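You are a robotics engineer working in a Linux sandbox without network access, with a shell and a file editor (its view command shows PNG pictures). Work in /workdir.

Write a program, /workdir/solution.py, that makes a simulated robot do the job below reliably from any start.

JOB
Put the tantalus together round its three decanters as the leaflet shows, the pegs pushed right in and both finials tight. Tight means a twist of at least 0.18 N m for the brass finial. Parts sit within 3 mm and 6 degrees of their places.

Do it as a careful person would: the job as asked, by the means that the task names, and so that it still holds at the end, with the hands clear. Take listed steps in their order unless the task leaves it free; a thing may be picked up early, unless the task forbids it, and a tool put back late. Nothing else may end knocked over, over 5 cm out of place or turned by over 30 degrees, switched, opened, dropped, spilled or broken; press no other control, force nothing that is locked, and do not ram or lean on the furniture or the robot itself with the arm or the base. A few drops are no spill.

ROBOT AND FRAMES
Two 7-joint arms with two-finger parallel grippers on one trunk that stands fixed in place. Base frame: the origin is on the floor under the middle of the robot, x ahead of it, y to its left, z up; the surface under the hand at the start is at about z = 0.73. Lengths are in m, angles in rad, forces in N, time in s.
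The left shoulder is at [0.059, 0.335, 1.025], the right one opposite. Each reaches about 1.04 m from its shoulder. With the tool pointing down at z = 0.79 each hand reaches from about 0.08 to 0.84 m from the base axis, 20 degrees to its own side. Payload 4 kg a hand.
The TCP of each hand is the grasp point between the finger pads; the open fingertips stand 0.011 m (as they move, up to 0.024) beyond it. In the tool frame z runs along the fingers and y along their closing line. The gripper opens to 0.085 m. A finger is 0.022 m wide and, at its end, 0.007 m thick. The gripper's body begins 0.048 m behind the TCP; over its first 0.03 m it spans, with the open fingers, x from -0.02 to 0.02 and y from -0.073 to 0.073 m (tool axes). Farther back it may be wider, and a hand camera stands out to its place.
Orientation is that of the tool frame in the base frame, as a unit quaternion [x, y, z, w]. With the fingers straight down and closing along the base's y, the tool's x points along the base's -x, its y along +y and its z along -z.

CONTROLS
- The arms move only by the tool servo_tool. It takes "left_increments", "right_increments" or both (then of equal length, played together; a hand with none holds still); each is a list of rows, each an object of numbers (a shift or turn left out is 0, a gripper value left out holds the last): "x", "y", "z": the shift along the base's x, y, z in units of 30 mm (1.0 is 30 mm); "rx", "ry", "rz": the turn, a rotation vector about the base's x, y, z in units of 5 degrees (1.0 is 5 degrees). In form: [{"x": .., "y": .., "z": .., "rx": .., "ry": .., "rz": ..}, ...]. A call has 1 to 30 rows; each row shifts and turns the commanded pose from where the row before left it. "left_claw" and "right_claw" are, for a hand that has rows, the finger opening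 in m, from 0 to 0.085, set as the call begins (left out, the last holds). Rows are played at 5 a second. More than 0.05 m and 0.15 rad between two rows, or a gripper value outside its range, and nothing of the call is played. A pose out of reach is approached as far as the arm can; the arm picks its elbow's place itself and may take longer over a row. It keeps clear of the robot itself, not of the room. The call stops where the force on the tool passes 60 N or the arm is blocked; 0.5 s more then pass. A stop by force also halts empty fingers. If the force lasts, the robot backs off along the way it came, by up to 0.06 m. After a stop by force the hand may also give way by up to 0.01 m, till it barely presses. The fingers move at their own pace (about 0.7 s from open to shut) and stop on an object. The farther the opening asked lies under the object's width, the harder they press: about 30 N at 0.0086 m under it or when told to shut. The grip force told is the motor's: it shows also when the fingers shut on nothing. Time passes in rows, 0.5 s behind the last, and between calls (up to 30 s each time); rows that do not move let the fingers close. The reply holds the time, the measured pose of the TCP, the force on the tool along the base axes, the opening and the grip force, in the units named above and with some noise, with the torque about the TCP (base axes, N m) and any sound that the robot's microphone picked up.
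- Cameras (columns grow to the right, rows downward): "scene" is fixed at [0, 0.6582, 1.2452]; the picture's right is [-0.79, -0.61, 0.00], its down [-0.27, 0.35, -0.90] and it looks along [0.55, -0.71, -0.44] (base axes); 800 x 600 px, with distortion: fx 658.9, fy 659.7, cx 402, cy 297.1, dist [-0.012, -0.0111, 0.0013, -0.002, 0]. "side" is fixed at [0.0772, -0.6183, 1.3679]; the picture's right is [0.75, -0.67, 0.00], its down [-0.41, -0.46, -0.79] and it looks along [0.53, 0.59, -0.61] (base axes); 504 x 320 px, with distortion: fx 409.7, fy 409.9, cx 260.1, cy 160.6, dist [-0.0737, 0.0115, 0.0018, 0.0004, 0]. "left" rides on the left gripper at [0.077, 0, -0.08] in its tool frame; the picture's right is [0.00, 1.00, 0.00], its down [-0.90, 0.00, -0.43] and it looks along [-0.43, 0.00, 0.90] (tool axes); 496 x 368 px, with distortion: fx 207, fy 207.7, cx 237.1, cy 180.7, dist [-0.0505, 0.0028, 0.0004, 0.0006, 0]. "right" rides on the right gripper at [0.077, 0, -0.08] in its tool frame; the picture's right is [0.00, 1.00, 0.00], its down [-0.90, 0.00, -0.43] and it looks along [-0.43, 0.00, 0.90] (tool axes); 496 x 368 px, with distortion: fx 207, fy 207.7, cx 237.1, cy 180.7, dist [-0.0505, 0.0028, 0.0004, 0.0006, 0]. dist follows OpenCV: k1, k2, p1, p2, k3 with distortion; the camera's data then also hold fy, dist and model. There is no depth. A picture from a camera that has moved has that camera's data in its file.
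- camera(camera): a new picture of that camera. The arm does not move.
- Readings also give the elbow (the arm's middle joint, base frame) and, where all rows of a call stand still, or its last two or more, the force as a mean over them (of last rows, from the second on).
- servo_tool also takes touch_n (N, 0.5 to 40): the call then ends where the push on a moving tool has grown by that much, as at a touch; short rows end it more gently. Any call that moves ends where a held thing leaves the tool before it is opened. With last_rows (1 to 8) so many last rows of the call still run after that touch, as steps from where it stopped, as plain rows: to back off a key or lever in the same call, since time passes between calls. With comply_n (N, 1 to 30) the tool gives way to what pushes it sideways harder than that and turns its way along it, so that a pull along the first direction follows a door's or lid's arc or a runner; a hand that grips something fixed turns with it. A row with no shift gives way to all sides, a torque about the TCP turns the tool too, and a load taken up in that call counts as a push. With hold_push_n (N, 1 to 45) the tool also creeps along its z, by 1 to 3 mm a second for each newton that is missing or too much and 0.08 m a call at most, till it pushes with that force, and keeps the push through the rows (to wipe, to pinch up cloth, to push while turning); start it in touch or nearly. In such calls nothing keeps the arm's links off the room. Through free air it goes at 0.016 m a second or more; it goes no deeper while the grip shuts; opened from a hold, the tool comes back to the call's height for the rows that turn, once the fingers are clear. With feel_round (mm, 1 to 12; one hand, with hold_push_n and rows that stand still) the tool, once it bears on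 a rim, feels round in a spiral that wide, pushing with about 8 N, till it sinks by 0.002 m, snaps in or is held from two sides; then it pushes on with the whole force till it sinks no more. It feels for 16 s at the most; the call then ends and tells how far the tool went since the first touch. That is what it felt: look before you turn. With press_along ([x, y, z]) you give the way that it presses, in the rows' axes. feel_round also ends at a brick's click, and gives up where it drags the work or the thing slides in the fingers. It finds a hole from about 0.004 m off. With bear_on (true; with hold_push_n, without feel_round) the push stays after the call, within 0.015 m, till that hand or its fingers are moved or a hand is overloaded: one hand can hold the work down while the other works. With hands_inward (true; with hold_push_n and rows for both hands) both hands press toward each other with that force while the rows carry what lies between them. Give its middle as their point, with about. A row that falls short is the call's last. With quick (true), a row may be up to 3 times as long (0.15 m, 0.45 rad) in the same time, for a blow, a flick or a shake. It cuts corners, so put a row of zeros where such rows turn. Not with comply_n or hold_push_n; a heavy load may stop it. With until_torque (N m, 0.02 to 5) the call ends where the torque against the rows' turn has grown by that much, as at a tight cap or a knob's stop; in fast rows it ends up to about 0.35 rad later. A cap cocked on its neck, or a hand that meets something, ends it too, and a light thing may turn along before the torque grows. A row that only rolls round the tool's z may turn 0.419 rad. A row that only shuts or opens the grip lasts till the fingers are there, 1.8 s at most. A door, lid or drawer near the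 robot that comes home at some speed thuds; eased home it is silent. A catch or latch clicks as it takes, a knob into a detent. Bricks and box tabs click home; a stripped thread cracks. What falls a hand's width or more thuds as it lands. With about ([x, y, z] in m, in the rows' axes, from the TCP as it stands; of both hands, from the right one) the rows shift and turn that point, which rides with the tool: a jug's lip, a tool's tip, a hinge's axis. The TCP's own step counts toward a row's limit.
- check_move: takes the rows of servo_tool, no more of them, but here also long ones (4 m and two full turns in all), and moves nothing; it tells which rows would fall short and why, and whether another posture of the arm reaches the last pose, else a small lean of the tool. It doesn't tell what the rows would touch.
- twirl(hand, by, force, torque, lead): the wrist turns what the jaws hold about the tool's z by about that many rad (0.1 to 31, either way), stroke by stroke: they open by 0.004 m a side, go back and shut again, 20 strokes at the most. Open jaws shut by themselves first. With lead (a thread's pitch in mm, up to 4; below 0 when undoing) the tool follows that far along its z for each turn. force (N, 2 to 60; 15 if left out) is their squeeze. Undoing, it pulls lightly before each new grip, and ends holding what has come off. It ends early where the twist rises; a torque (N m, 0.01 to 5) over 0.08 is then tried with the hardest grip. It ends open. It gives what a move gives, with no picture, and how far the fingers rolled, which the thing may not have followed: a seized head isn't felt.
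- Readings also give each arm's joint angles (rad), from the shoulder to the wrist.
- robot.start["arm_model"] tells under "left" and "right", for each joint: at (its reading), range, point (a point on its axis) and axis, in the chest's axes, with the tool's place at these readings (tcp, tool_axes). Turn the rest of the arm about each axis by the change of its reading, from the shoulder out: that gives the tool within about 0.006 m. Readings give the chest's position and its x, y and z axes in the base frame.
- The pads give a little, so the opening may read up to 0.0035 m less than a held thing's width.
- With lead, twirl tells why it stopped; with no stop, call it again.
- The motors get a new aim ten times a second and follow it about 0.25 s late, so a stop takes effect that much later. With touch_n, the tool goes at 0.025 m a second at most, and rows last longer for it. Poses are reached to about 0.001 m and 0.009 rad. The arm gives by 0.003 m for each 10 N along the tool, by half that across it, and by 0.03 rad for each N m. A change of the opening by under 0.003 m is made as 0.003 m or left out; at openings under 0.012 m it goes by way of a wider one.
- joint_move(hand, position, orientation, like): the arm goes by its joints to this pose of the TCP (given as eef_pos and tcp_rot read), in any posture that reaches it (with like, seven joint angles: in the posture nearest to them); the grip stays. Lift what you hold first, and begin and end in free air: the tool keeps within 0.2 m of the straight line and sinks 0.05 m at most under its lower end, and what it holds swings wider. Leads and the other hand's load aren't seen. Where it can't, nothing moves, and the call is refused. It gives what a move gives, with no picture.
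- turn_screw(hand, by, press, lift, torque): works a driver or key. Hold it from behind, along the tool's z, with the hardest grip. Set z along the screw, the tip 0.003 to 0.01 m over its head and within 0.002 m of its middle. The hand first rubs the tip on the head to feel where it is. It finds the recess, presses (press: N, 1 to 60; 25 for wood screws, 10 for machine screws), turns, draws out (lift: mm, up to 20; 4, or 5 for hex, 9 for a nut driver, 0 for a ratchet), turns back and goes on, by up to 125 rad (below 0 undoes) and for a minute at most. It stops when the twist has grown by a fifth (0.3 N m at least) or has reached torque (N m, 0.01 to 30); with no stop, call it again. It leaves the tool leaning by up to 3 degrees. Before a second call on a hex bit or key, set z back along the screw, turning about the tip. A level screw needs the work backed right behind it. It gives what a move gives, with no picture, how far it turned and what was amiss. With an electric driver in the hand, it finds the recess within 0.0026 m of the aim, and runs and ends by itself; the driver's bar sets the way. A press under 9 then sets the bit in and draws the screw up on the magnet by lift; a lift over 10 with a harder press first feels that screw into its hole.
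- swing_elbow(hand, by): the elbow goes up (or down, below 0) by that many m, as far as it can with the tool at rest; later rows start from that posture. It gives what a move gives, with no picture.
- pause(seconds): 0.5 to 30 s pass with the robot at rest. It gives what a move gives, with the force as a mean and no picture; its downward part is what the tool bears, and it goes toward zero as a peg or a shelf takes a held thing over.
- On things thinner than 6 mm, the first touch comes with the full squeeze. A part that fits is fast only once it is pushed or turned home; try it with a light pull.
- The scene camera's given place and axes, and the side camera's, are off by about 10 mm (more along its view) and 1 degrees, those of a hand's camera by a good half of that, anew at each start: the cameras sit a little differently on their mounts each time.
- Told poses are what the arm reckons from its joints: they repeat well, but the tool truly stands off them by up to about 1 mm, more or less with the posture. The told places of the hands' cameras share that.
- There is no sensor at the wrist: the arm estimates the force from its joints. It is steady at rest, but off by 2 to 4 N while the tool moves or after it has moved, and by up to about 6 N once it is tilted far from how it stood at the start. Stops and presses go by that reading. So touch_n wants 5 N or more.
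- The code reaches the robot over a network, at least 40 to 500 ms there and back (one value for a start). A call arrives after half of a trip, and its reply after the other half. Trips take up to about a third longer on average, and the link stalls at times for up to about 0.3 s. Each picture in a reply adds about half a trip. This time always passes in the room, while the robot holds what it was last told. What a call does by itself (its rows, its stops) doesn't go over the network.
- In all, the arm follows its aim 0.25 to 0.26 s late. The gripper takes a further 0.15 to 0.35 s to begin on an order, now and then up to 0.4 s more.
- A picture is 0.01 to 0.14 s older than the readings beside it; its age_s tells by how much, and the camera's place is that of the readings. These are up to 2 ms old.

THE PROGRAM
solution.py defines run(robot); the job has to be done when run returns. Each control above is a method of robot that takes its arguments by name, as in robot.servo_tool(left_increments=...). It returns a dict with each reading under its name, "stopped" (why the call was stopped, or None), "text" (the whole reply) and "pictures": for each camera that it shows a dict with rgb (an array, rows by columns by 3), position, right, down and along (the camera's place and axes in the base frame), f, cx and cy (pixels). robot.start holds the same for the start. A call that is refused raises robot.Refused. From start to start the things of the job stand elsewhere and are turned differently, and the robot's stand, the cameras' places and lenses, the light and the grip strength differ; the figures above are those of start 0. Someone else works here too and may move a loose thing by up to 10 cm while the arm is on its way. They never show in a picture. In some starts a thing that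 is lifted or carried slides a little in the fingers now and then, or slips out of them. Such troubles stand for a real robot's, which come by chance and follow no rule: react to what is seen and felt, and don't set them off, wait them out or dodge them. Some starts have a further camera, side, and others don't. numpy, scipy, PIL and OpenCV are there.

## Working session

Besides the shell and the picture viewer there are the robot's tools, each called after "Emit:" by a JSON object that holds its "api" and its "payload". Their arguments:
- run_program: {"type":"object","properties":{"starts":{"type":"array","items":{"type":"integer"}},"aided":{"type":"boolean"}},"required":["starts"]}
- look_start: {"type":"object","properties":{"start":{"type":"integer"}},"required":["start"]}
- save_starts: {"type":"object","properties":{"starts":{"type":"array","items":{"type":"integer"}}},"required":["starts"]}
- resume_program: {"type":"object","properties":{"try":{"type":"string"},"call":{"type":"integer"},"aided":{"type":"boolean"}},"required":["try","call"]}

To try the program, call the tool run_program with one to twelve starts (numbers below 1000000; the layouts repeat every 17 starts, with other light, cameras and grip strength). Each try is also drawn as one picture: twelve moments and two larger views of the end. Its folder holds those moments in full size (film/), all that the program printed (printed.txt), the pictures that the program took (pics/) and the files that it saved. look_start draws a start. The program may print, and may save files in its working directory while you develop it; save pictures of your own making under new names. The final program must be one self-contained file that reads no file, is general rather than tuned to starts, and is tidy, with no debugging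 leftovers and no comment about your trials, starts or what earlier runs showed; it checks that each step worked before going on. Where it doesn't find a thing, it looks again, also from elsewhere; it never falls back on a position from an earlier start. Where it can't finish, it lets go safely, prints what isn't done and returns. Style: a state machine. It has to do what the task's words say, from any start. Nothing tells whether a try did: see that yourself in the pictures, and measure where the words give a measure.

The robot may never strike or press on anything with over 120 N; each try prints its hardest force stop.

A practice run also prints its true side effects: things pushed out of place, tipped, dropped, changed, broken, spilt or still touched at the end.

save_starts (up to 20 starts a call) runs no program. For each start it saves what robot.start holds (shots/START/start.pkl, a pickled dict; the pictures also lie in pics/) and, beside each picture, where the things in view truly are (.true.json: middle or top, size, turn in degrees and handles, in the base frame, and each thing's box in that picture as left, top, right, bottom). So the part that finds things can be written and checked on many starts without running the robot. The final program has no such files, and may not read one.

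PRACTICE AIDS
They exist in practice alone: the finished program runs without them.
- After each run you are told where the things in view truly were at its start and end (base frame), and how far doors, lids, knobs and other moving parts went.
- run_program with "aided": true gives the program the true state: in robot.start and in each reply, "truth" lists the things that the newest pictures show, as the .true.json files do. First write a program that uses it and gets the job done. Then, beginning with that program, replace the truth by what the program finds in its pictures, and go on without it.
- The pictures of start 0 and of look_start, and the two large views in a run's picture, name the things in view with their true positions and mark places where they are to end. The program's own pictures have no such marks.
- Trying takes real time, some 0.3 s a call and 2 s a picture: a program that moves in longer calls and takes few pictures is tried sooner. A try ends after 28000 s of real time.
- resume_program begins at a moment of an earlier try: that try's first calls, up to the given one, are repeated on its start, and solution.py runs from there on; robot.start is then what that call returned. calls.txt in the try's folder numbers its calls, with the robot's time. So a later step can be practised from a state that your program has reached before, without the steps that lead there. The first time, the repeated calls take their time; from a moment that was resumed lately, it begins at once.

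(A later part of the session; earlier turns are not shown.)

```bash
cd /workdir && cat src/b_vision.py
```

```text
# ---------------------------------------------------------------- pictures

def camera_pose(picture):
    pose = shift(picture["position"])
    axes = np.c_[picture["right"], picture["down"], picture["along"]]
    pose[:3, :3] = Rotation.from_matrix(axes).as_matrix()
    return pose


COLOURS = ("wood", "brass", "red", "green", "blue", "paper", "seam", "table")
LINEAR = np.linspace(0, 1, 256, dtype=np.float32) ** 2.2


def ramp(x, off, on):
    return np.clip((x - off) / (on - off), 0, 1)


def colour_maps(light, clipped):
    """How much each pixel looks like each of COLOURS, given its light relative to the table's.

    clipped tells which channels are overexposed. A seam is an edge between two faces of pale
    wood. The last map tells how far a pixel can be trusted: not where it is black or glaring.
    """
    light = np.moveaxis(cv2.GaussianBlur(light, (0, 0), 0.7), -1, 0)
    r, g, b = np.log(light + 0.012)
    level, red, blue = (r + g + b) / 3, r - g, b - g
    warm, yellow = red + 0.1 * level.clip(max=0), 0.17 * level.clip(max=0) - blue
    table = (ramp(np.where(clipped[..., 0], warm, abs(warm)), 0.25, 0.15)
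             * ramp(np.where(clipped[..., 1], yellow, abs(yellow)), 0.4, 0.25))
    trust = ramp(level, -4, -3.3) * ramp(level, 1, 0.6).clip(0.2)
    dark_brass = ramp(np.log((light[1] + 0.002) / (light[2] + 0.002)), 1.5, 1.9)
    slope = np.hypot(*np.gradient(level))
    maps = [ramp(warm, 0.15, 0.3) * ramp(red, 1.25, 1) * ramp(blue, -1.3, -1) * ramp(blue, 0.3, 0.1),
            ramp(yellow - 0.6 * red.clip(0), 0.15, 0.45).clip(dark_brass) * ramp(red, -0.35, -0.15),
            ramp(red, 0.95, 1.3) * ramp(blue, 0.55, 0.35),
            ramp(red, -0.35, -0.7) * ramp(blue, -0.15, -0.45),
            ramp(blue, 0.45, 0.85) * ramp(level, -0.6, -1) * ramp(red, 0.4, 0.2),
            ramp(blue, 0.2, 0.4) * ramp(level, -1.6, -1.1) * ramp(red, 0, -0.15),
            ramp(slope, 0.04, 0.2) * cv2.erode(table * ramp(level, -2.6, -2), np.ones((5, 5)))]
    return np.dstack([*(trust * maps), table * ramp(level, -1.4, -0.9), trust])


class View:
    """A picture of a hand camera, with the tool's pose, opening and load at that moment."""

    def __init__(self, picture, mount, tool, width, load=None):
        self.told, self.mount, self.tool = camera_pose(picture), mount, tool
        self.held = {load: copy.copy(load)}
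        self.focal = np.array([picture["f"], picture.get("fy", picture["f"])])
        self.centre = np.array([picture["cx"], picture["cy"]])
        self.dist = picture.get("dist", (0,) * 5)
        self.rgb = np.ascontiguousarray(picture["rgb"], np.uint8)
        self.open = self.past_the_hand(width)
        self.colours = None

    def sort_colours(self, table_light):
        maps = colour_maps(self.light / table_light, cv2.blur(self.rgb, (3, 3)) > 240)
        self.colours = (255 * maps * self.open[..., None]).astype(np.uint8)

    @property
    def light(self):
        return cv2.LUT(self.rgb, LINEAR)

    @property
    def pose(self):
        return self.told @ self.mount

    def project(self, points):
        """Pixel places of points in the base frame; what is not ahead lands far outside."""
        pose = self.pose
        local = (points - pose[:3, 3]) @ pose[:3, :3]
        depth = np.maximum(local[..., 2], 1e-3)
        x, y = local[..., 0] / depth, local[..., 1] / depth
        rr = np.minimum(x * x + y * y, 4)
        k1, k2, p1, p2, k3 = self.dist
        gain = 1 + rr * (k1 + rr * (k2 + rr * k3))
        pixels = np.stack([x * gain + 2 * p1 * x * y + p2 * (rr + 2 * x * x),
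                           y * gain + 2 * p2 * x * y + p1 * (rr + 2 * y * y)], -1)
        return np.where(local[..., 2:] > 0.02, pixels * self.focal + self.centre, -1e4)

    def past_the_hand(self, width):
        """The mask of the pixels that the hand's own fingers leave free."""
        mask = np.zeros(self.rgb.shape[:2], np.uint8)
        mask[4:-4, 4:-4] = 1
        spheres = hand_spheres(width)
        spheres = spheres[(spheres[:, 2] > -0.09) & (np.abs(spheres[:, 0]) < 0.02)]
        centres = apply(self.tool, spheres[:, :3])
        depths = (centres - self.pose[:3, 3]) @ self.pose[:3, 2]
        for pixel, radius in zip(self.project(centres), spheres[:, 3] / depths * self.focal[0]):
            if np.abs(pixel).max() < 2000:
                cv2.circle(mask, tuple(np.round(pixel).astype(int)), int(radius * 1.1 + 2.5), 0, -1)
        return mask

    @staticmethod
    def sample(image, pixels, how=cv2.INTER_LINEAR):
        """The image's values at pixel places (n, m, 2), zero outside it."""
        return cv2.remap(image, pixels.astype(np.float32), None, how)

    def shows(self, points, pixels, others=(), slack=1.5 * MM):
        """Which points are in the picture, neither behind the hand nor behind another part."""
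        seen = self.sample(self.open, pixels[None], cv2.INTER_NEAREST)[0] > 0
        eye = self.pose[:3, 3]
        sight = unit(points - eye)
        for part in (self.held.get(other, other) for other in others):
            if (norm(np.cross(sight, part.centre - eye), axis=1)[seen] < norm(part.shape.half)).any():
                seen &= ~hidden(points, eye, part.shape.solids, part.pose, slack)
        return seen


def hidden(points, eye, solids, pose, slack):
    """Which points lie behind solids at a pose, these taken to be larger by a slack."""
    eye = apply(inv(pose), eye)
    rays = apply(inv(pose), points)[:, None] - eye + 1e-9
    half = solids[:, 3:6] + slack
    half[:, :2] -= 0.15 * solids[:, 6:]
    ends = [(solids[:, :3] + side * np.maximum(half, 0) - eye) / rays for side in (-1, 1)]
    enter, leave = np.minimum(*ends).max(-1), np.maximum(*ends).min(-1)
    before = 1 - (3 * MM + 2 * max(slack, 0)) / norm(rays, axis=-1)
    return ((enter < leave) & (leave > 0) & (enter < before)).any(1)


class Trace:
    """The visible edge samples of a shape in a view, and the picture's contrast across them."""

    STEP = 0.5

    def __init__(self, view, shape, pose, others, reach):
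        eye = view.pose[:3, 3]
        edges = carried(pose, shape.edges(apply(inv(pose), eye)[0]))
        back = unit(eye - edges[:, :3])
        one, two = (back * edges[:, 6:9]).sum(1), (back * edges[:, 9:12]).sum(1)
        keep = (np.maximum(one, two) > 0.15) & (np.minimum(abs(one), abs(two)) > 0.08)
        keep &= view.shows(edges[:, :3], view.project(edges[:, :3]), others)
        keep &= ~hidden(edges[:, :3], eye, shape.solids[:len(shape.blocks)], pose, -0.7 * MM)
        edges, self.outline = edges[keep], (one * two < 0)[keep]
        self.local = apply(inv(pose), edges[:, :3])
        self.pixels = view.project(edges[:, :3])
        along = unit(view.project(edges[:, :3] + 1e-4 * edges[:, 3:6]) - self.pixels)
        self.normal = along[:, ::-1] * (-1, 1)
        outward = view.project(edges[:, :3] + 1e-4 * (edges[:, 6:9] + edges[:, 9:12])) - self.pixels
        self.normal *= np.where((outward * self.normal).sum(1) < 0, -1, 1)[:, None]
        self.offsets = np.arange(-reach - 1, reach + 1.01, self.STEP)
        self.contrast = np.zeros((len(edges), len(self.offsets)))
        if len(edges):
            steps = np.arange(-reach - 2, reach + 2.01, self.STEP)
            across = self.pixels[:, None] + steps[:, None] * self.normal[:, None]
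            image = view.light
            light = sum(view.sample(image, across + k * along[:, None], cv2.INTER_CUBIC)
                        for k in (-1, 0, 1)).clip(0) / 3
            self.rise = norm(light[:, 4:] - light[:, :-4], axis=2)
            level = (light[:, 4:] + light[:, :-4]).mean(2) / 2
            self.contrast = self.rise / (level + 0.004) ** 0.75

    def best_slide(self, reach):
        """The shift in the picture that lays the most samples on edges."""
        slides = grid(*[np.arange(-reach, reach + 0.1)] * 2)
        slides = slides[norm(slides, axis=1) <= reach]
        columns = np.round((slides @ self.normal.T - self.offsets[0]) / self.STEP).astype(int)
        found = np.sqrt(np.minimum(self.contrast, 1))[np.arange(len(self.normal)), columns].mean(1)
        return slides[np.argmax(found * (1 - 0.1 * (norm(slides, axis=1) / reach) ** 2))]

    def match(self, spread, slide=(0, 0)):
        """For each sample the offset to the likeliest edge near it, and that edge's weight."""
        rise = self.rise
        peak = np.zeros(rise.shape, bool)
        peak[:, 1:-1] = (rise[:, 1:-1] >= rise[:, :-2]) & (rise[:, 1:-1] > rise[:, 2:])
        away = self.offsets - (self.normal @ slide)[:, None]
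        merit = peak * np.minimum(self.contrast, 0.6) * np.exp(-0.5 * (away / spread) ** 2)
        rows, k = np.arange(len(rise)), merit.argmax(1).clip(1, rise.shape[1] - 2)
        a, b, c = rise[rows, k - 1], rise[rows, k], rise[rows, k + 1]
        offset = self.offsets[k] + self.STEP * 0.5 * (a - c) / np.minimum(a - 2 * b + c, -1e-9)
        weight = np.clip((self.contrast[rows, k] - 0.06) / 0.25, 0, 1) * (merit[rows, k] > 0.01)
        return np.where(weight > 0, offset, 0), weight


def doubt(sizes, axes=UPRIGHT):
    """How firmly a pose is known, from its likely errors (mm, degrees) along some axes."""
    both = np.kron(np.eye(2), axes[:3, :3])
    return both @ np.diag(1 / (np.array(sizes) * np.repeat((MM, DEG), 3)) ** 2) @ both.T


LEVEL, PROPPED = doubt((15, 15, 0.3, 0.15, 0.15, 8)), doubt((6, 6, 4, 8, 8, 8))
STANDING, MOUNTED = doubt((2, 2, 0.2, 0.15, 0.15, 1)), doubt((5, 5, 7, 0.6, 0.6, 0.6))
HELD, HELD_WOOD = (0.4, 0.3, 0.4, 0.4, 0.5, 0.4), (0.6, 0.4, 0.6, 0.6, 2, 0.6)


def fit_edges(views, shape, pose, firmness, others, reach, mounts=()):
    """Lay a shape on the edges in the views, up to reach pixels from where a pose puts it.

    The camera mounts that are listed are corrected along the way. Gives the pose and the
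    share of the shape's edges that were found.
    """
    back = shift(-shape.middle)
    now = first = pose @ inv(back)
    size, swell = 7 + 6 * len(mounts), 0.0
    spreads = [s for s in (2.5, 2.0, 1.5, 1.2, 1.0) if s <= reach]
    for spread in spreads:
        sliding = spread == spreads[0] and reach > 3
        matches = []
        for view in views:
            trace = Trace(view, shape, now @ back, others, reach + 3 if sliding else 5)
            if len(trace.local) >= 6:
                offset, weight = trace.match(spread, trace.best_slide(reach) if sliding else (0, 0))
                matches.append((view, trace, trace.pixels + offset[:, None] * trace.normal, weight))
        for again in range(3):
            H, g = np.zeros((size, size)), np.zeros(size)
            hits = samples = 0
            for view, trace, target, weight in matches:
                P = apply(now @ back, trace.local)
                pixels = view.project(P + np.r_[np.zeros((1, 3)), 1e-5 * np.eye(3)][:, None])
                across = ((pixels - target) * trace.normal).sum(-1)
                error, slope = across[0] + swell * trace.outline, (across[1:] - across[0]).T / 1e-5
                J = np.zeros((len(P), size))
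                J[:, :7] = np.c_[slope, np.cross(P - now[:3, 3], slope), trace.outline]
                for k, mount in enumerate(mounts):
                    if mount is view.mount:
                        lever, axes = np.cross(P - view.pose[:3, 3], slope), view.told[:3, :3]
                        J[:, 7 + 6 * k:13 + 6 * k] = -np.c_[slope @ axes, lever @ axes]
                scale = reach if sliding and not again else 0.45 * spread
                trust = weight / (1 + (error / scale) ** 2) / (0.15 + 0.01 * len(P))
                H += J.T @ (J * trust[:, None])
                g += J.T @ (trust * error)
                hits += ((weight > 0.2) & (abs(error) < 0.8)).sum()
                samples += len(P)
            prior = block_diag(firmness, 1 / 0.4 ** 2, *(MOUNTED for _ in mounts))
            strayed = np.hstack([between(first, now), swell, *(between(UPRIGHT, m) for m in mounts)])
            step = -np.linalg.solve(H + prior, g + prior @ strayed)
            now, swell = moved(now, step[:6]), swell + step[6]
            for mount, motion in zip(mounts, step[7:].reshape(-1, 6)):
                mount[:] = moved(mount, motion)
    return now @ back, hits / max(samples, 1)


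def fit_mouth(views, pose, others):
    """Shift a standing decanter so that the even, dark ring of its mouth matches the views.

    Gives the pose and how well it matches, up to 1.
    """
    moves = grid(*[np.arange(-4.5, 4.6, 0.25) * MM] * 2, [0])
    radii = np.array([9.7, 11.6, 13.2, 15.1]) * MM
    rings, scores = hoops(pose, [NECK_TOP] * 4, radii, 32).reshape(4, 32, 3), []
    for view in views:
        seen = view.shows(rings[1], view.project(rings[1]), others)
        if seen.sum() >= 10:
            light = np.log(view.light + 0.01)
            shades = [view.sample(light, view.project(ring[seen] + moves[:, None])) for ring in rings]
            unlike = norm(shades - np.median(shades[1], axis=1)[:, None], axis=-1).clip(max=0.5)
            scores.append((1, -1, -1, 1) @ unlike.mean(-1))
    if not scores:
        return pose, 0
    score = np.mean(scores, axis=0) - 0.04 * (norm(moves, axis=1) / (4 * MM)) ** 2
    return shift(moves[score.argmax()]) @ pose, score.max()
```

```bash
cd /workdir && cat src/c_search.py
```

```text
# ---------------------------------------------------------------- finding the parts

CORNER, CELL, CELLS = np.array([0.1, -0.9, TABLE]), np.array([5, 5, 8]) * MM, (220, 300, 19)
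FLOOR = (CORNER + CELL * grid(*map(np.arange, CELLS[:2]), [0])).reshape(*CELLS[:2], 3)


def to_cells(points):
    """The indices of the floor cells under points."""
    cells = np.round((points[..., :2] - CORNER[:2]) / CELL[:2]).astype(int)
    return tuple(np.moveaxis(cells.clip(0, np.array(CELLS[:2]) - 1), -1, 0))


def footprints(parts):
    """The mask of the floor cells that lie under parts."""
    mask = np.zeros(CELLS[:2], np.uint8)
    for part in parts:
        rows, columns = to_cells(apply(part.pose, part.shape.skin))
        cv2.fillConvexPoly(mask, cv2.convexHull(np.c_[columns, rows].astype(np.int32)), 1)
    return mask


def table_light(views):
    """The colour of the lit table top, which fills most of the space ahead of the robot."""
    points = grid(np.arange(0.5, 0.7, 0.01), np.arange(-0.5, 0.2, 0.01), [TABLE])
    found = []
    for view in views:
        pixels = view.project(points)
        found.append(view.sample(view.light, pixels[None])[0][view.shows(points, pixels)])
    found = np.vstack(found)
    return np.median(found[found[:, 1] >= np.median(found[:, 1])], axis=0)


class Volume:
    """Cells over the table, each with how far the views agree that it shows each colour."""

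    def __init__(self, views):
        self.cells = np.zeros((len(COLOURS), *CELLS), np.float16)
        for k in range(CELLS[2]):
            layer = FLOOR + Z * k * CELL[2]
            total = sum(view.sample(view.colours, view.project(layer), cv2.INTER_NEAREST)
                        / np.float32(255) for view in views)
            self.cells[..., k] = np.moveaxis(total[..., :-1] / (total[..., -1:] + 0.3), -1, 0)

    def table_top(self):
        """The mask of the floor cells where the table is bare, and two opposite corners of it."""
        seen = self.cells[COLOURS.index("table"), :, :, 0].astype(np.float32)
        bare = cv2.morphologyEx((seen > 0.6).astype(np.uint8), cv2.MORPH_OPEN, np.ones((5, 5)))
        _, labels = cv2.connectedComponents(cv2.dilate(bare, np.ones((9, 9))))
        bare *= labels == np.bincount(labels[bare > 0], minlength=1).argmax()
        rows = cv2.morphologyEx(bare, cv2.MORPH_OPEN, np.ones((13, 13))).any(1)
        places = FLOOR[rows][:, seen[rows].sum(0) > rows.sum() / 4, :2]
        if not places.size:
            raise Setback("the table is not in view")
        return bare, np.array([places[0, 0], places[-1, -1]])

    def take_out(self, part):
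        """Empty the cells that a known part accounts for."""
        near = norm(FLOOR[..., :2] - part.centre[:2], axis=-1) < norm(part.shape.half) + 0.01
        points = FLOOR[near][:, None] + np.outer(np.arange(CELLS[2]) * CELL[2], Z)
        free = part.shape.distance(apply(inv(part.pose), points)) > 4 * MM
        self.cells[COLOURS.index(part.colour)][near] *= free

    def candidates(self, part, rest, places, count):
        """Poses, at some of the places, in which the part fills cells of its colour and no others."""
        cells = self.cells[COLOURS.index(part.colour)].astype(np.float32)
        strides = np.array(cells.strides) // cells.itemsize
        reach = np.ones([2 * int(part.shape.half.min() / CELL[0] + 1) + 1] * 2)
        low = cv2.dilate(cells[..., :7].max(-1), reach) > 0.2
        places = places[(cells[..., 12] > 0.15 if part.shape is LEAFLET else low)[to_cells(places)]]
        starts = np.round((places - CORNER) / CELL).astype(int) @ strides

        def scores(which, probes):
            filled, spilt = (cells.take(starts[which, None] + p, mode="clip") for p in probes)
            return filled.mean(1) - spilt.mean(1)

        points = [apply(rest, p) for p in part.shape.probes(part.colour)]
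        points = [p[(p[:, 2] > -3 * MM) & (p[:, 2] < 0.14)] for p in points]
        ways = int(np.clip(norm(points[0][:, :2], axis=1).max() / (2 * MM), 16, 90))
        found, chosen = [], []
        for heading in headings(part.shape, rest, ways):
            probes = [np.round(apply(heading, p) / CELL).astype(int) @ strides for p in points]
            best = np.argsort(-scores(slice(None), [p[::7] for p in probes]))[:150]
            found += [(score, places[k], heading @ rest) for score, k in zip(scores(best, probes), best)]
        for score, place, way in sorted(found, key=lambda entry: -entry[0])[:1500]:
            if score > 0.08 and len(chosen) < count and not any(
                    norm(p - place) < 0.02 and w[:, 2] @ way[:, 2] > 0 for p, w in chosen):
                chosen.append((place, way))
        return [shift(place) @ way for place, way in chosen]


def headings(shape, rest, count):
    """Turns about the vertical; a round part that stands on end needs but one."""
    count = 1 if shape.round and abs(rest[2, 2]) > 0.99 else count
    return turn(np.outer(np.arange(count) * 2 * np.pi / count, Z))


def agreement(part, pose, views, others):
    """How much of what the views show of a part, taken to be at a pose, has its colour."""
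    points = apply(pose, part.shape.probes(part.colour)[0])
    total = np.zeros(len(COLOURS) + 1)
    for view in views:
        pixels = view.project(points)
        seen = view.shows(points, pixels, others)
        total += view.sample(view.colours, pixels[None], cv2.INTER_NEAREST)[0][seen].sum(0) / 255
    return total[COLOURS.index(part.colour)] / (total[-1] + 2)


def lying(shape, pose):
    """A pose turned about the part's axis so that its y is level, where that changes nothing."""
    if not shape.round:
        return pose
    level = np.cross(Z, pose[:3, 2]) if abs(pose[2, 2]) < 0.99 else Y - pose[:3, 2] * pose[1, 2]
    result = pose.copy()
    result[:3, :2] = np.c_[np.cross(unit(level), pose[:3, 2]), unit(level)]
    return result


def at_rest(shape, pose):
    """The nearest pose in which the shape rests on the table."""
    pose = lying(shape, pose)
    rests = [rest @ spin for rest in shape.rests for spin in (UPRIGHT, turn(Z * np.pi))]
    rest = max(rests, key=lambda T: T[2, :3] @ pose[2, :3])
    level = pose[:3, :3] @ rest[:3, :3].T
    heading = np.arctan2(level[1, 0] - level[0, 1], level[0, 0] + level[1, 1])
    return shift([*apply(pose, shape.middle)[0, :2], TABLE]) @ turn(Z * heading) @ rest


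def resting(shape, pose):
    """Whether a pose is one in which the shape rests on the table."""
    return stride(between(shape.like(at_rest(shape, pose), pose), pose)) < MM


def slid(shape, pose, shifts):
    """A pose shifted level along the shape's length, by each of some amounts."""
    return shift(np.outer(shifts, pose[:3, shape.half.argmax()] * (1, 1, 0))) @ pose


def stride(steps):
    """How far any point of a hand or a part moves, roughly, for shifts and turns."""
    return norm(steps[..., :3], axis=-1) + 0.15 * norm(steps[..., 3:], axis=-1)


ORDER = ("green", "red", "blue")
FLAT_TOPPED = (PLINTH, RACK, PEG_REST)
IN_GROOVE = shift(np.array([-47, 0, 16.3]) * MM) @ turn(Y * np.pi / 2)
GROOVES = [turn(Z * way) @ shift(Y * y * MM) @ IN_GROOVE for way in (0, np.pi) for y in (-28, 28)]
FOUND, FARTHEST = 0.35, 0.95
SLIDE_MARGINS = {POST: 0.08, BAR: 0.08, PEG: 0.12, DECANTER: 0.1, STOPPER: 0.13, FINIAL: 0.2}


class World:
    """What is known of the table and of the things on it."""

    def __init__(self):
        self.plinth, self.bar = Part("plinth", PLINTH, "wood"), Part("bar", BAR, "wood")
        self.posts = [Part("post", POST, "wood") for _ in range(2)]
        self.pegs = [Part("peg", PEG, "brass") for _ in range(2)]
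        self.finials = [Part("finial", FINIAL, "brass") for _ in range(2)]
        self.decanters = [Part(f"{colour} decanter", DECANTER, colour) for colour in ORDER]
        self.stoppers = [Part(f"{colour} stopper", STOPPER, colour) for colour in ORDER]
        self.peg_rest, self.lamps = Part("peg rest", PEG_REST, "seam"), Part("wall lamps", LAMPS, "brass")
        self.fixtures = [Part("leaflet", LEAFLET, "paper"), Part("rack", RACK, "seam"), self.peg_rest, self.lamps]
        self.pieces = [self.bar, *self.posts, *self.decanters, *self.stoppers,
                       *self.pegs, *self.finials]
        self.parts = [self.plinth, *self.fixtures, *self.pieces]
        self.table, self.top = np.zeros(CELLS[:2], np.uint8), np.zeros((0, 2))

    def note_table(self, bare, corners):
        """Add to what is known of the table: the mask of its free cells and its corners.

        The wall lamps that overhang it are counted from its near left corner.
        """
        corners = np.vstack([self.top, corners])
        self.top = np.array([corners.min(0), corners.max(0)])
        self.table |= bare & self.over_table(FLOOR, 0.01)
        self.put(self.lamps, shift([*self.top.diagonal(), TABLE]))

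    def over_table(self, points, margin):
        return ((points[..., :2] > self.top[0] - margin) & (points[..., :2] < self.top[1] + margin)).all(-1)

    def around(self, *left_out):
        """The things whose place is known, but for some."""
        return [part for part in self.parts if part.sure and part not in left_out]

    def loose(self):
        return [part for part in self.pieces if part.sure and not part.slot]

    def clearance(self, parts):
        """For each floor cell, the distance to parts, to unknown things and to the table's rim."""
        free = np.pad(self.table & self.over_table(FLOOR, -0.01) & (1 - footprints(parts)), 1)
        return cv2.distanceTransform(free, cv2.DIST_L2, 5)[1:-1, 1:-1] * CELL[0]

    def ground(self, area):
        """The places in an area where a thing could lie: on the table, and on other things."""
        heights = np.where(self.over_table(FLOOR, 0.005), 0.0, -1.0)
        for part in self.around():
            near = footprints([part]) > 0
            local = apply(inv(part.pose), FLOOR[near] + 5 * MM * Z)
            top = np.full(len(local), part.shape.high[2] if part.shape in FLAT_TOPPED else -1)
            for x, y, radius, floor in part.shape.holes if part is self.plinth else ():
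                top[norm(local[:, :2] - (x, y), axis=1) < radius] = floor
            heights[near] = np.where(part.shape.distance(local) < 0, top, heights[near])
        places = FLOOR + heights[..., None] * Z
        return places[area & (heights == 0)], places[area & (heights > 0)]

    def put(self, part, pose):
        """Note a part's pose; what is fitted to the plinth goes with it."""
        for rider in self.pieces if part is self.plinth else ():
            if rider.slot:
                rider.pose = pose @ inv(part.pose) @ rider.pose
        part.pose, part.sure = pose, True

    def best_views(self, part, pose, views):
        """The five views that show a part at a pose best, of those that show a good deal of it."""
        points, others = apply(pose, part.shape.probes(part.colour)[0][::4]), self.around(part)
        shown = {view: view.shows(points, view.project(points), others).mean() for view in views}
        return sorted((view for view in views if shown[view] > 0.15),
                      key=lambda view: -shown[view] / norm(view.pose[:3, 3] - points.mean(0)))[:5]

    def refit(self, part, pose, views, reach=8, firmness=LEVEL, mounts=()):
        """Fit a part from a pose on; gives the new pose and how well it matches, up to 1."""
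        others = self.around(part)
        flat = firmness is LEVEL and resting(part.shape, pose)
        pose, share = fit_edges(views, part.shape, pose, firmness, others, reach, mounts)
        pose = at_rest(part.shape, pose) if flat else lying(part.shape, pose)
        enough = 0.25 if part.colour == "seam" else 0.67
        return pose, share * np.sqrt(min(1, agreement(part, pose, views, others) / enough))

    def follow_up(self, part, views, near=LEVEL, far=LEVEL):
        """Fit a part where it is thought to be or, if that matches clearly better, farther off.

        Cut glass shows so many edges that a free fit matches it almost anywhere, while the
        outline of a decanter shows only in part. A long part that has been shifted along
        itself still half matches where it was.
        """
        def wide_fit(start):
            return self.refit(part, self.refit(part, start, views, 16, far)[0], views, 3, far)

        margin = 0.08 if far is LEVEL else 0.35 if part.colour in ORDER else 0.18
        fits = [(*self.refit(part, part.pose, views, 3, near), 0), (*wide_fit(part.pose), margin)]
        if far is LEVEL and part.colour == "wood" and fits[1][1] < 0.75:
            fits += [(*wide_fit(start), 0.2) for start in slid(part.shape, part.pose, np.linspace(-0.1, 0.1, 12))]
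        pose, quality, _ = max(fits, key=lambda fit: fit[1] - fit[2])
        return part.shape.like(pose, part.pose), quality * (1.5 if part.shape is DECANTER else 1)

    def follow_load(self, part, view, taken_at):
        """The pose of a part in the fingers: where it was, or slid down between the pads.

        It may have slid as the tool stands now, as it stood at the taking, or on the way.
        """
        firmness = doubt(HELD_WOOD if part.colour == "wood" else HELD, view.tool)
        ups = [view.tool[:3, :3] @ unit(tool[2, :3] * (1, 0, 1)) for tool in (view.tool, taken_at)]
        ups = ups[:1] if ups[0] @ ups[1] > 0.9 else [*ups, unit(sum(ups))]
        best, best_merit = part.pose, FOUND
        for sag, up in [(0, Z), *itertools.product((1.5, 3, 4.5, *range(6, 40, 2)), ups)]:
            if sag > 10 and best_merit > 0.6:
                break
            pose, quality = self.refit(part, shift(-sag * MM * up) @ part.pose, [view], 3, firmness)
            merit = quality - (SLIDE_MARGINS[part.shape] + 0.007 * sag if sag else 0)
            if merit > best_merit:
                best, best_merit = pose if sag or part.colour not in ORDER else part.pose, merit
        return part.shape.like(best, part.pose)

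    def find_upright(self, part, pose, views):
        """Note just where a post or a decanter stands in the plinth, if the views show that."""
        if part.shape is DECANTER:
            pose, quality = fit_mouth(views, pose, self.around(part))
        else:
            pose, quality = fit_edges(views, POST, pose, STANDING, self.around(part), 4)
        if quality > (0.25 if part.shape is DECANTER else 0.4):
            part.pose = pose

    def reorient(self, part, views):
        """Try every way in which a part can lie where it was found, and keep the best match."""
        height = max(0, apply(part.pose, part.shape.skin)[:, 2].min() - TABLE)
        place = shift([*part.centre[:2], TABLE + height * (height > 4 * MM)])
        fits = [self.refit(part, part.pose, views)]
        for rest in part.shape.rests if part.shape in (STOPPER, FINIAL) else ():
            fits += [self.refit(part, place @ heading @ rest, views) for heading in headings(part.shape, rest, 8)]
        pose = max(fits, key=lambda fit: fit[1])[0]
        level = self.refit(part, pose, views, 4)
        propped = self.refit(part, self.refit(part, pose, views, 6, PROPPED)[0], views, 4, PROPPED)
        part.pose, quality = propped if propped[1] > level[1] + 0.1 else level
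        part.sure = quality > FOUND

    def guesses(self, part, volume, area):
        """Poses that a part may be in, with their odds, the likeliest kinds first."""
        on_table, raised = self.ground(area & (part.shape is LEAFLET or FLOOR[..., 0] < FARTHEST))
        if part.shape is PEG and self.peg_rest.sure:
            yield from ((1.2, self.peg_rest.pose @ groove) for groove in GROOVES)
        if part is self.peg_rest:
            for peg in volume.candidates(self.pegs[0], IN_GROOVE, on_table, 3):
                yield from ((1.2, peg @ inv(groove)) for groove in GROOVES[:2])
        if part.pose is not None:
            yield from ((1, pose) for pose in (part.pose, *part.dropped_in))
        usual, *unusual = part.shape.rests
        kinds = [(1, usual, on_table, 5), *((0.75, rest, on_table, 3) for rest in unusual)]
        if part in self.pieces:
            kinds += [(0.65, rest, raised, 2) for rest in part.shape.rests]
        for odds, rest, places, count in kinds:
            yield from ((odds, pose) for pose in volume.candidates(part, rest, places, count))

    def search(self, wanted, views, volume, area=True):
        """Look for parts in an area, or all over the table; those that are found become sure."""
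        for part in self.around():
            volume.take_out(part)
        for part in wanted:
            odds, pose = self.best_guess(part, self.guesses(part, volume, area), views)
            if odds and part.shape in (POST, BAR, PEG):
                middle = shift(apply(pose, part.shape.middle)[0])
                ways, shifts = (pose, middle @ turn(Z * np.pi) @ inv(middle) @ pose), np.arange(-2, 3) * 11 * MM
                rivals = [(odds, start) for way in ways for start in slid(part.shape, way, shifts)]
                odds, pose = self.best_guess(part, rivals, views)
            if odds:
                self.put(part, part.shape.like(pose, turn(Z * -np.pi / 2)) if part is self.plinth else pose)
                volume.take_out(part)

    def best_guess(self, part, guesses, views):
        """The odds and the fitted pose of the guess that matches best; odds of 0 if none does."""
        best, best_merit = (0, None), 0
        for odds, pose in guesses:
            if best_merit > 0.8 * odds and odds < min(1, best[0]):
                break
            near = self.best_views(part, pose, views)
            for pixels in (8, 8, 4):
                pose, quality = self.refit(part, pose, near, pixels)
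            if quality > FOUND and odds * quality > best_merit and self.has_room(part, pose):
                best, best_merit = (odds, pose), odds * quality
        return best

    def has_room(self, part, pose):
        """Whether a part could be at a pose without lying within another."""
        points = apply(pose, part.shape.probes(part.colour)[0])
        return all((other.shape.distance(apply(inv(other.pose), points)) < -MM).mean() < 0.15
                   for other in self.around(part, self.peg_rest))
```

```bash
cd /workdir && cat src/d_paths.py src/e_plans.py
```

```text
# ---------------------------------------------------------------- reach and paths

SHOULDERS = {hand: np.array([0.06, 0.335 * OUTWARD[hand], 1.025]) for hand in HANDS}
UPPER_ARM, FOREARM, WRIST = 0.4208, 0.3143, 0.3095
BERTH = 20 * MM


def reach(hand, tools):
    """For tool poses: the span from shoulder to wrist, and the forearm's direction with the elbow up."""
    span = tools[..., :3, 3] - WRIST * tools[..., :3, 2] - SHOULDERS[hand]
    length, along = norm(span, axis=-1, keepdims=True), unit(span)
    up = unit(Z - along * along[..., 2:])
    cos = np.clip((FOREARM ** 2 + length ** 2 - UPPER_ARM ** 2) / (2 * FOREARM * length), -1, 1)
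    return span, along * cos - up * np.sqrt(1 - cos ** 2)


def posture(hand, tools):
    """For tool poses: the wrist's distance and bearing from the shoulder, its bend and twist."""
    span, forearm = reach(hand, tools)
    x, y, z = np.einsum("...ij,...i->j...", tools[..., :3, :3], forearm)
    return (norm(span, axis=-1), np.arctan2(span[..., 1], span[..., 0]),
            np.arccos(z.clip(-1, 1)), np.arctan2(-y, -x) % (2 * np.pi))


def skeleton(hand, tools):
    """For each tool pose, points along the arm from its shoulder to the hand's body."""
    span, forearm = reach(hand, tools)
    joints = [0 * span, span - FOREARM * forearm, span, span + 0.6 * WRIST * tools[..., :3, 2]]
    return SHOULDERS[hand] + np.concatenate(
        [np.linspace(a, b, 10, axis=-2) for a, b in zip(joints, joints[1:])], -2)


def to_poses(states):
    """Tool poses for states: a place, a lean about two axes and a heading."""
    lean = states[..., 3:] * (1, 1, 0)
    return shift(states[..., :3]) @ turn(states[..., 5:] * Z) @ turn(lean) @ DOWN


def wound(angle, near):
    """An angle with the whole turns added that bring it nearest to another."""
    return angle + 2 * np.pi * np.round((near - angle) / (2 * np.pi))


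def to_states(hand, tools, twist=None):
    """The states of tool poses, with the heading wound as the wrist is, or would be."""
    up = -tools[..., :3, 2]
    lean = unit(np.cross(Z, up)) * np.arccos(up[..., 2:].clip(-1, 1))
    level = turn(-lean) @ tools @ DOWN
    _, bearing, _, likely = posture(hand, tools)
    heading = wound(np.arctan2(level[..., 1, 0], level[..., 0, 0]),
                    bearing + (likely if twist is None else twist))
    lean = np.einsum("...ij,...i->...j", level[..., :3, :3], lean)
    return np.concatenate([tools[..., :3, 3], lean[..., :2], heading[..., None]], -1)


def leeway(hand, states):
    """How well the arm reaches states: 1 is with ease, below 0 not at all."""
    length, bearing, bend, twist = posture(hand, to_poses(states))
    twist = wound(twist, states[..., 5] - bearing)
    return np.minimum(1, np.min([(0.728 - length) / 0.06, (length - 0.248) / 0.07,
                                 (1.98 - bend) / 0.2, (bend - 0.25) / 0.45,
                                 (168 * DEG - abs(twist - np.pi)) / (20 * DEG)], axis=0))


def headroom(spheres, tools):
    """For each tool pose, how far the spheres that it carries stay over the table."""
    return (tools[..., 2, :3] @ spheres[:, :3].T - spheres[:, 3]).min(-1) + tools[..., 2, 3] - TABLE


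def gaps(spheres, tools, obstacles):
    """For each tool pose the least gap, up to BERTH, between its spheres and the obstacles."""
    centres = apply(tools, spheres[:, :3]).reshape(-1, 3)
    radii = np.tile(spheres[:, 3], len(centres) // len(spheres))
    least = np.full(len(centres), BERTH)
    lows, highs = centres.T - radii - BERTH, centres.T + radii + BERTH
    for part in obstacles:
        skin = apply(part.pose, part.shape.skin)
        near = np.flatnonzero((lows[1] < skin[:, 1].max()) & (highs[1] > skin[:, 1].min())
                              & (lows[0] < skin[:, 0].max()) & (highs[0] > skin[:, 0].min())
                              & (lows[2] < skin[:, 2].max()))
        if len(near):
            gap = part.shape.distance(apply(inv(part.pose), centres[near])) - radii[near]
            least[near] = np.minimum(least[near], gap)
    return least.reshape(*tools.shape[:-2], len(spheres)).min(-1)


def effort(hand, tools, ways, spheres, obstacles, least_gap=2.5 * MM):
    """The cost of tool poses from which the tool is also to go by each of some shifts.

    It grows where the arm is stretched or the room is tight, and is endless where it can't be done.
    """
    ways = [np.broadcast_to(way, tools.shape[:-2] + (3,)) for way in ways]
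    states = to_states(hand, tools)
    ease = np.min([leeway(hand, states + np.concatenate([way, 0 * way], -1))
                   for way in (0 * ways[0], *ways)], axis=0)
    gap = np.where((ease > 0) & (headroom(spheres, tools) > 1.5 * MM), BERTH, -1)
    for way in (0 * ways[0], *ways, *(way / 2 for way in ways)):
        fine = gap > least_gap
        if fine.any():
            gap[fine] = np.minimum(gap[fine], gaps(spheres, shift(way[fine]) @ tools[fine], obstacles))
    return np.where(gap > least_gap, 1.5 * (1 - ease) ** 2 + 2 * (1 - gap / BERTH) ** 4, np.inf)


def waypoints(hand, start, goal):
    """States that a path between two states may go by."""
    places = [grid((0.3, 0.42, 0.54), np.arange(-0.45, 0.46, 0.15), (0.9, 1.0, 1.1))]
    for end in (start, goal, (start + goal) / 2):
        inward = unit((SHOULDERS[hand] - end[:3]) * (1, 1, 0))
        offsets = grid((0, 0.08, 0.18), (0, 0.03, 0.07, 0.12, 0.18, 0.25))
        places.append(end[:3] + offsets @ [inward, Z])
        places.append(end[:3] - np.outer((0.04, 0.1), to_poses(end)[:3, 2]))
    turns = [start[3:], goal[3:], start[3:] * Z, goal[3:] * Z, (start[3:] + goal[3:]) / 2]
    turns = np.array(turns)[np.unique(np.round(np.array(turns) * 8), axis=0, return_index=True)[1]]
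    return np.array([np.r_[place, way] for place in np.vstack(places) for way in turns])


def find_path(hand, start, goal, spheres, obstacles, bounds=None):
    """The states at the corners of a quick, clear path between two states, or None.

    The path gives things a wide berth, except in the lanes that lead from and to its ends.
    It has its corners within the bounds, which are the least and the greatest x and y.
    """
    ends = np.array([start, goal])
    least_leeway = min(leeway(hand, start) - 0.02, 0)

    def room(states):
        tools = to_poses(states)
        return np.minimum(gaps(spheres, tools, obstacles), headroom(spheres, tools))

    end_gaps = room(ends) - 1.5 * MM

    def allowed(states):
        away = stride(states[:, None] - ends)
        lane = np.maximum(end_gaps, BERTH / 2) + 0.2 * (away - 0.15).clip(0)
        wanted = np.minimum(end_gaps + 0.2 * away, lane).min(1).clip(max=BERTH)
        fine = leeway(hand, states) >= least_leeway
        if fine.any():
            fine[fine] = room(states[fine]) >= wanted[fine]
        return fine

    def joined(a, b):
        states = np.linspace(a, b, int(stride(b - a) / (12 * MM)) + 3)
        return allowed(states[2::5]).all() and allowed(states).all()

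    if joined(*ends):
        return ends
    if not allowed(ends[1:]).all():
        return None
    nodes = waypoints(hand, *ends)
    if bounds is not None:
        nodes[:, :2] = nodes[:, :2].clip(np.minimum(bounds[0], ends[:, :2].min(0) - BERTH),
                                         np.maximum(bounds[1], ends[:, :2].max(0) + BERTH))
    nodes = nodes[allowed(nodes)]
    for way in (1, -1) if end_gaps[0] <= end_gaps[1] else (-1, 1):
        path = link_up(np.vstack([ends[::way], nodes]), joined)
        if path is not None:
            return path[::way]
    return None


def link_up(nodes, joined):
    """A short chain of joined states from the first of some to the second, or None."""
    steps = nodes[:, None] - nodes
    costs = np.hypot(norm(steps[..., :3], axis=-1), 0.25 * norm(steps[..., 3:], axis=-1)) + 0.1
    np.fill_diagonal(costs, 0)
    spent, came_from = {0: 0.0}, {}
    offers = np.full(costs.shape, np.inf)
    offers[0, 2:] = costs[0, 2:] + 1.3 * costs[2:, 1]
    for _ in range(800):
        i, j = np.unravel_index(offers.argmin(), offers.shape)
        if np.isinf(offers[i, j]):
            break
        offers[i, j] = np.inf
        if joined(nodes[i], nodes[j]):
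            spent[j], came_from[j] = spent[i] + costs[i, j], i
            offers[j] = spent[j] + costs[j] + 1.3 * costs[:, 1]
            offers[:, list(spent)] = np.inf
            if j == 1:
                chain = [1]
                while chain[0]:
                    chain.insert(0, came_from[chain[0]])
                return nodes[chain]
    return None


# ---------------------------------------------------------------- grips and plans

HOVER, LIFT, SLACK = 55 * MM, 30 * MM * Z, 18 * MM

Hold = namedtuple("Hold", "pose width cost")
Goal = namedtuple("Goal", "pose way hands")
Leg = namedtuple("Leg", "hand hold width take leave stop")


def holds(shape, height, width, tilts, backs, rolls=(0,), spin=0, aside=0, cost=0):
    """Tool poses in a part's frame for gripping it at a height on its axis, or aside (mm, degrees).

    The tool is tilted about the closing line, rolled across it, and kept back from the axis.
    The first of each list is the best.
    """
    found = []
    for tilt, back, roll in itertools.product({*tilts, *np.negative(tilts)}, backs,
                                              {*rolls, *np.negative(rolls)}):
        pose = (shift((aside * MM, 0, height * MM)) @ turn(Z * spin * DEG) @ turn(X * roll * DEG)
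                @ turn(Y * tilt * DEG) @ DOWN @ shift(-Z * back * MM))
        if gaps(hand_spheres(width * MM + SLACK), pose, [Part("held", shape, pose=UPRIGHT)]) > 2 * MM:
            awkward = abs(abs(tilt) - tilts[0]) / 70 + abs(back - backs[0]) / 10 + abs(roll) / 60
            found.append(Hold(pose, width * MM, cost + awkward))
    return found


HOLDS = {
    POST: (holds(POST, 106, 26, (65, 57, 48, 75, 90, 105), (10,), spin=90)
           + holds(POST, 106, 46, (65, 57, 75, 90), (10, 18), cost=0.5)),
    PEG: (holds(PEG, 0, 15, (110,), (15,))
          + holds(PEG, 4, 15, (90, 100), (18, 19.5), cost=0.6)),
    DECANTER: (holds(DECANTER, 123, 29, range(0, 76, 15), (14,))
               + holds(DECANTER, 55, 58, (60, 75, 90), (5,), cost=1.5)),
    STOPPER: (holds(STOPPER, 38, 29, range(0, 121, 15), (10, 14, 17))
              + holds(STOPPER, 5, 16, (115, 100, 130), (16,), cost=1.5)),
    BAR: (holds(BAR, 49.7, 12, (0, 20), (10, 19), (0, 15, 28, 40, 55, 75, 95))
          + [hold for aside in (0, 70, -70, 110, -110)
             for hold in holds(BAR, 6.75, 13.5, (0, 35), (14,), (90,), aside=aside, cost=abs(aside) / 50)]),
    FINIAL: holds(FINIAL, 11.3, 26, range(0, 136, 15), (15.7, 18, 20)),
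}
MAKESHIFT_HOLDS = {
    POST: [hold for height in (50, 165) for width, spin in ((26, 90), (46, 0))
           for hold in holds(POST, height, width, (90, 60, 120), (16,), spin=spin, cost=2)],
    PEG: [hold for height, back in ((28, 19.5), (50, 21), (72, 22))
          for hold in (holds(PEG, height, 7, (93,), (back,), cost=2)
                       + holds(PEG, height, 7, (63, 123), (back + 3,), cost=2))],
    DECANTER: holds(DECANTER, 45, 58, (105, 120, 135), (8,), cost=2),
    STOPPER: (holds(STOPPER, 26, 52, (0, 20, 40), (14, 18), (90,), cost=2)
              + holds(STOPPER, 38, 29, (135, 150), (14,), cost=2)
              + holds(STOPPER, 36, 33, (90, 70, 110, 45, 135, 20, 160), (17,), (25, 50, 70), cost=3)),
    BAR: [hold for aside in (-45, 45) for hold in holds(BAR, 28, 12, (90, 110, 130), (16,), (0,), 90, aside, 2)],
    FINIAL: holds(FINIAL, 12, 26, (90, 70, 110, 45, 135, 20, 160, 0, 180), (19,), (0, 25, 50, 70, 90), cost=2),
}


def rate(shape, options, pose, way, obstacles, least_gap=2.5 * MM):
    """The cost, by hand, hold and spin, of taking or leaving a part that comes or goes by a way."""
    costs = np.empty((len(HANDS), len(options), len(shape.spins)))
    tools = pose @ shape.spins @ np.array([hold.pose for hold in options])[:, None]
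    widths = np.array([hold.width for hold in options])
    for (k, hand), width in itertools.product(enumerate(HANDS), set(widths)):
        alike = tools[widths == width]
        costs[k, widths == width] = effort(hand, alike, (way, -HOVER * alike[..., :3, 2]),
                                           hand_spheres(width + SLACK), obstacles, least_gap)
    return costs


def stops(world, part, keep_free):
    """Free places to put a part down at: for each its pose, its cost and the number of its rest."""
    clearance = world.clearance(world.around() + keep_free)
    spots = FLOOR[::3, ::3][clearance[::3, ::3] > 25 * MM]
    found = []
    for number, rest in enumerate(part.shape.rests[:2] if len(spots) else ()):
        for heading in headings(part.shape, rest, 8 if number else 12):
            skin = apply(heading @ rest, part.shape.skin[::2])
            room = clearance[to_cells(spots[:, None] + skin)].min(1)
            for handy in grid((0.4, 0.55)[:1 + (part.shape.round and not number)], (0.3, 0, -0.3), [TABLE]):
                costs = norm(spots - handy, axis=1) + 3 * (1 - room.clip(max=0.06) / 0.06) ** 2
                k = costs.argmin()
                if room[k] > 15 * MM:
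                    found.append((shift(spots[k]) @ heading @ rest, costs[k] + 0.5 * number, number))
    return found


def plan(world, part, goal, obstacles, keep_free, tool_states):
    """Yield first legs, the best first, of ways to bring a part to a goal.

    Without a goal any free place will do. The way may lead by stops on the table, where the
    part is turned over, gripped anew or left for the other hand. A hold costs more each time
    that it has been tried on the part, so that the plans don't go round in circles. Makeshift
    holds only serve to get a part out of a corner.
    """
    shape = part.shape
    options = HOLDS[shape] + (MAKESHIFT_HOLDS[shape] if part.snags else [])
    own = np.array([[hold.cost + 0.4 * part.tried[hand, h] for h, hold in enumerate(options)] for hand in HANDS])
    first = rate(shape, options, part.pose, LIFT, obstacles, (0.5 if part.snags else 1.5) * MM) + own[..., None]
    poses, rates, to_go = [], [], []
    if goal:
        poses, rates, to_go = [goal.pose], [rate(shape, options, goal.pose, goal.way, obstacles)], [0]
        rates[0][[hand not in goal.hands for hand in HANDS]] = rates[0][:, len(HOLDS[shape]):] = np.inf
        if shape is FINIAL:
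            rates[0][:, [hold.pose[2, 2] > -0.999 for hold in options]] = np.inf
    if np.isinf(first).all() or (goal and np.isinf(rates[0]).all()):
        return
    for by_stops in (False, True) if goal else (True,):
        if by_stops:
            for pose, cost, number in stops(world, part, [] if goal else keep_free):
                poses.append(pose)
                rates.append(rate(shape, options, shift(2 * MM * Z) @ pose, LIFT, obstacles) + cost / 2)
                to_go.append(np.inf if goal or number else cost / 2)
        if not poses:
            return
        best = np.array(rates).min(-1)
        links = 1 + (best[:, None] + best + own).min((-1, -2))
        for _ in range(3):
            to_go = list(np.minimum(to_go, (links + to_go).min(1)))
        totals = first.min(-1) + best + np.reshape(to_go, (-1, 1, 1))
        legs = []
        for stop, k, h in zip(*np.unravel_index(np.argsort(totals, None)[:12], totals.shape)):
            takes, leaves = (pose @ shape.spins @ options[h].pose for pose in (part.pose, poses[stop]))
            a, b = to_states(HANDS[k], takes), to_states(HANDS[k], leaves)
            costs = (to_go[stop] + first[k, h][:, None] + rates[stop][k, h]
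                     + 0.3 * stride(a - tool_states[k])[:, None] + 0.6 * stride(a[:, None] - b))
            for _ in range(3):
                i, j = np.unravel_index(costs.argmin(), costs.shape)
                if costs[i, j] < (20 if by_stops else 3):
                    legs.append((costs[i, j], Leg(HANDS[k], h, options[h].width, takes[i], leaves[j],
                                                  None if goal and not stop else poses[stop])))
                near = 2 if shape.round else 0
                costs[max(i - near, 0):i + near + 1] = costs[:, max(j - near, 0):j + near + 1] = np.inf
        yield from (leg for _, leg in sorted(legs, key=lambda entry: entry[0]))


# ---------------------------------------------------------------- the leaflet

class Slot:
    """A place on the plinth for one of some parts, and the slots of what bears it.

    The part goes in along its axis by depth, and waits before that by lead farther out. A light
    touch leaves it short of home by short. All three count along the part's z. A part that
    stands out by more than within has met the rim; out is how far the one in the slot does.
    play is how far a part may be off to the side and still go in.
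    """

    def __init__(self, parts, pose, depth, lead, short=0.0, within=13 * MM, hosts=(), play=MM):
        self.parts, self.pose, self.hosts, self.play = parts, pose, hosts, play
        self.depth, self.lead, self.short, self.within = depth, lead, short, within
        self.out, self.done = 0.0, False

    @property
    def part(self):
        return next((part for part in self.parts if part.slot is self), None)

    def place(self, plinth_pose):
        """The pose of a part that is home, given where the parts that bear it stand."""
        pose = plinth_pose @ self.pose
        if self.hosts:
            spots = np.array([apply(host.part.pose, Z * (self.pose[2, 3] + self.depth - host.pose[2, 3]))[0]
                              for host in self.hosts])
            pose[:2, 3] = spots.mean(0)[:2]
            if len(spots) == 2:
                across = spots[1] - spots[0]
                pose[:3, :3] = turn(Z * np.arctan2(across[1], across[0]))[:3, :3]
        return pose

    def way_out(self, pose):
        """The shift from a part's pose at home to where it waits before going in."""
        return pose[..., :3, 2] * (self.depth + self.lead)


def leaflet(world):
    """The steps of the leaflet, each with the slots that it fills, from left to right."""
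    ends, foot = (-POST_SPAN, POST_SPAN), PLINTH_TOP - TENON
    stud = STUD_TOP - POST_TOP
    posts = [Slot(world.posts, shift((x, 0, foot)), TENON, 12 * MM) for x in ends]
    pegs = [Slot(world.pegs, shift((x, -PLINTH_FRONT - PEG_HEAD, PEG_HEIGHT)) @ turn(-X * np.pi / 2),
                 PEG_HEAD - PEG_LENGTH, -8 * MM, -18 * MM, 60 * MM) for x in ends]
    decanters = [Slot([part], shift((k * POCKET_PITCH, 0, POCKET_FLOOR)), PLINTH_TOP - POCKET_FLOOR,
                      12 * MM, within=8 * MM, play=1.6 * MM) for part, k in zip(world.decanters, (-1, 0, 1))]
    stoppers = [Slot([part], host.pose @ shift(Z * (NECK_TOP - PLUG)), PLUG, 20 * MM, 13 * MM, 13 * MM,
                     [host], 1.4 * MM)
                for part, host in zip(world.stoppers, decanters)]
    bar = [Slot([world.bar], shift(Z * (foot + POST_TOP)), stud, 12 * MM, hosts=posts)]
    finials = [Slot(world.finials, host.pose @ shift(Z * (POST_TOP + BAR_THICK)), stud - BAR_THICK,
                    30 * MM, 6.5 * MM, 9 * MM, [host], 0.7 * MM) for host in posts]
    return dict(posts=posts, pegs=pegs, decanters=decanters, stoppers=stoppers, bar=bar, finials=finials)


SHUT, ROUND_A_PEG = hand_spheres(0), np.vstack([hand_spheres(0), hand_spheres(15 * MM + SLACK)])
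PUSHER = (turn(X * np.pi / 2) @ shift((0, -18.7 * MM, 17.3 * MM))
          @ turn(Z * np.pi / 2) @ turn(Y * -20 * DEG) @ DOWN)
WEB_GRIPS = np.array([shift((x, 0, 46.5 * MM)) @ turn(Z * way) @ DOWN
                      for x in (-POCKET_PITCH / 2, POCKET_PITCH / 2) for way in (np.pi / 2, -np.pi / 2)])
WEB, WORK_ROOM = 11.5 * MM, Shape(blocks=[((0, 0, 50), (380, 420, 100))])


def backstop_poses():
    """Poses of a shut hand that touches the plinth from behind, beside a post at x = 0."""
    plinth, post = Part("plinth", PLINTH, pose=UPRIGHT), Part("post", POST, pose=shift(Z * 7 * MM))
    back, aside, heading, half = grid((0, 5), (-35, -30, -25, 25, 30, 35), (83, 90, 97), (0, 180)).T * DEG
    tools = (turn(np.outer(back, -X)) @ turn(np.outer(aside, Y))
             @ turn(np.outer(heading + half, Z)) @ DOWN)
    tools[:, :3, 3] = (0, PLINTH_FRONT + 20 * MM, 18 * MM) - 21 * MM * tools[:, :3, 2]
    tools[:, 1, 3] -= gaps(SHUT[SHUT[:, 2] > 5 * MM], tools, [plinth])
    return tools[(gaps(SHUT, tools, [plinth]) > -0.3 * MM) & (gaps(SHUT, tools, [post]) > 8 * MM)]


BACKSTOPS = backstop_poses()


def lane_costs(slot, plinth_poses, obstacles, least_gap=4 * MM):
    """For each hand, the cost of pushing a peg all the way into its slot."""
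    poses = plinth_poses @ slot.pose
    return np.array([effort(hand, poses @ PUSHER, [slot.way_out(poses)], ROUND_A_PEG, obstacles, least_gap)
                     for hand in HANDS])


def teams(slot, plinth_pose, obstacles, least_gap=4 * MM):
    """Ways to push a peg, the best first: the cost, the pushing hand and the other's pose."""
    lanes = lane_costs(slot, plinth_pose[None], obstacles, least_gap)[:, 0]
    tools = plinth_pose @ shift(X * slot.pose[0, 3]) @ BACKSTOPS
    back, home = plinth_pose[:3, 1] * 10 * MM, plinth_pose @ slot.pose
    pushes = shift(np.outer((0, 1), slot.way_out(home))) @ home @ PUSHER
    found = []
    for pusher, backer, lane in zip(HANDS, HANDS[::-1], lanes):
        apart = norm(skeleton(backer, tools)[:, :, None] - np.vstack(skeleton(pusher, pushes)), axis=-1).min((1, 2))
        costs = (lane + np.where(apart > 0.11, ramp(apart, 0.16, 0.11), np.inf)
                 + effort(backer, tools, [back, back - HOVER * tools[:, :3, 2]], SHUT, obstacles))
        found += [(cost, pusher, tool) for cost, tool in zip(costs, tools) if np.isfinite(cost)]
    return sorted(found, key=lambda entry: entry[0])


def work_pose(world, steps):
    """A pose of the plinth, near its present one, where the hands get at peg holes and studs."""
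    moves = grid(np.arange(-0.09, 0.091, 0.01), np.arange(-0.12, 0.121, 0.006), np.arange(-12, 13, 4) * DEG)
    poses = turn(np.outer(moves[:, 2], Z)) @ world.plinth.pose
    poses[:, :3, 3] = world.plinth.pose[:3, 3] + moves * (1, 1, 0)
    far = norm(moves[:, :2], axis=1)
    costs = 10 * far + 60 * (far - 0.04).clip(0) + 2 * abs(moves[:, 2]) + 0.5 * (stride(moves) > MM)
    fixtures = [part for part in world.fixtures if part.sure]
    costs[gaps(PLINTH.spheres(), poses, fixtures) < 12 * MM] = np.inf
    costs[world.clearance([])[to_cells(apply(poses, PLINTH.skin))].min(1) == 0] += 3
    for peg, finial in zip(steps["pegs"], steps["finials"]):
        costs += lane_costs(peg, poses, fixtures).min(0) if not peg.done else 0
        tools = poses @ finial.pose @ shift(Z * 33 * MM) @ turn(np.outer((0, np.pi), Z))[:, None] @ DOWN
        costs += np.min([effort(hand, tools, [HOVER * Z], SHUT, []) for hand in HANDS], axis=(0, 1))
    best, least = None, np.inf
    for k in np.argsort(costs)[:300]:
        if costs[k] >= least:
            break
        cost = costs[k]
        for peg in steps["pegs"]:
            team = teams(peg, poses[k], fixtures)[:1]
            cost += 0 if peg.done else team[0][0] - lane_costs(peg, poses[[k]], fixtures).min() if team else np.inf
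        if cost < least:
            best, least = poses[k], cost
    if best is None:
        raise Setback("there is no place for the plinth where the hands get at it")
    return best
```

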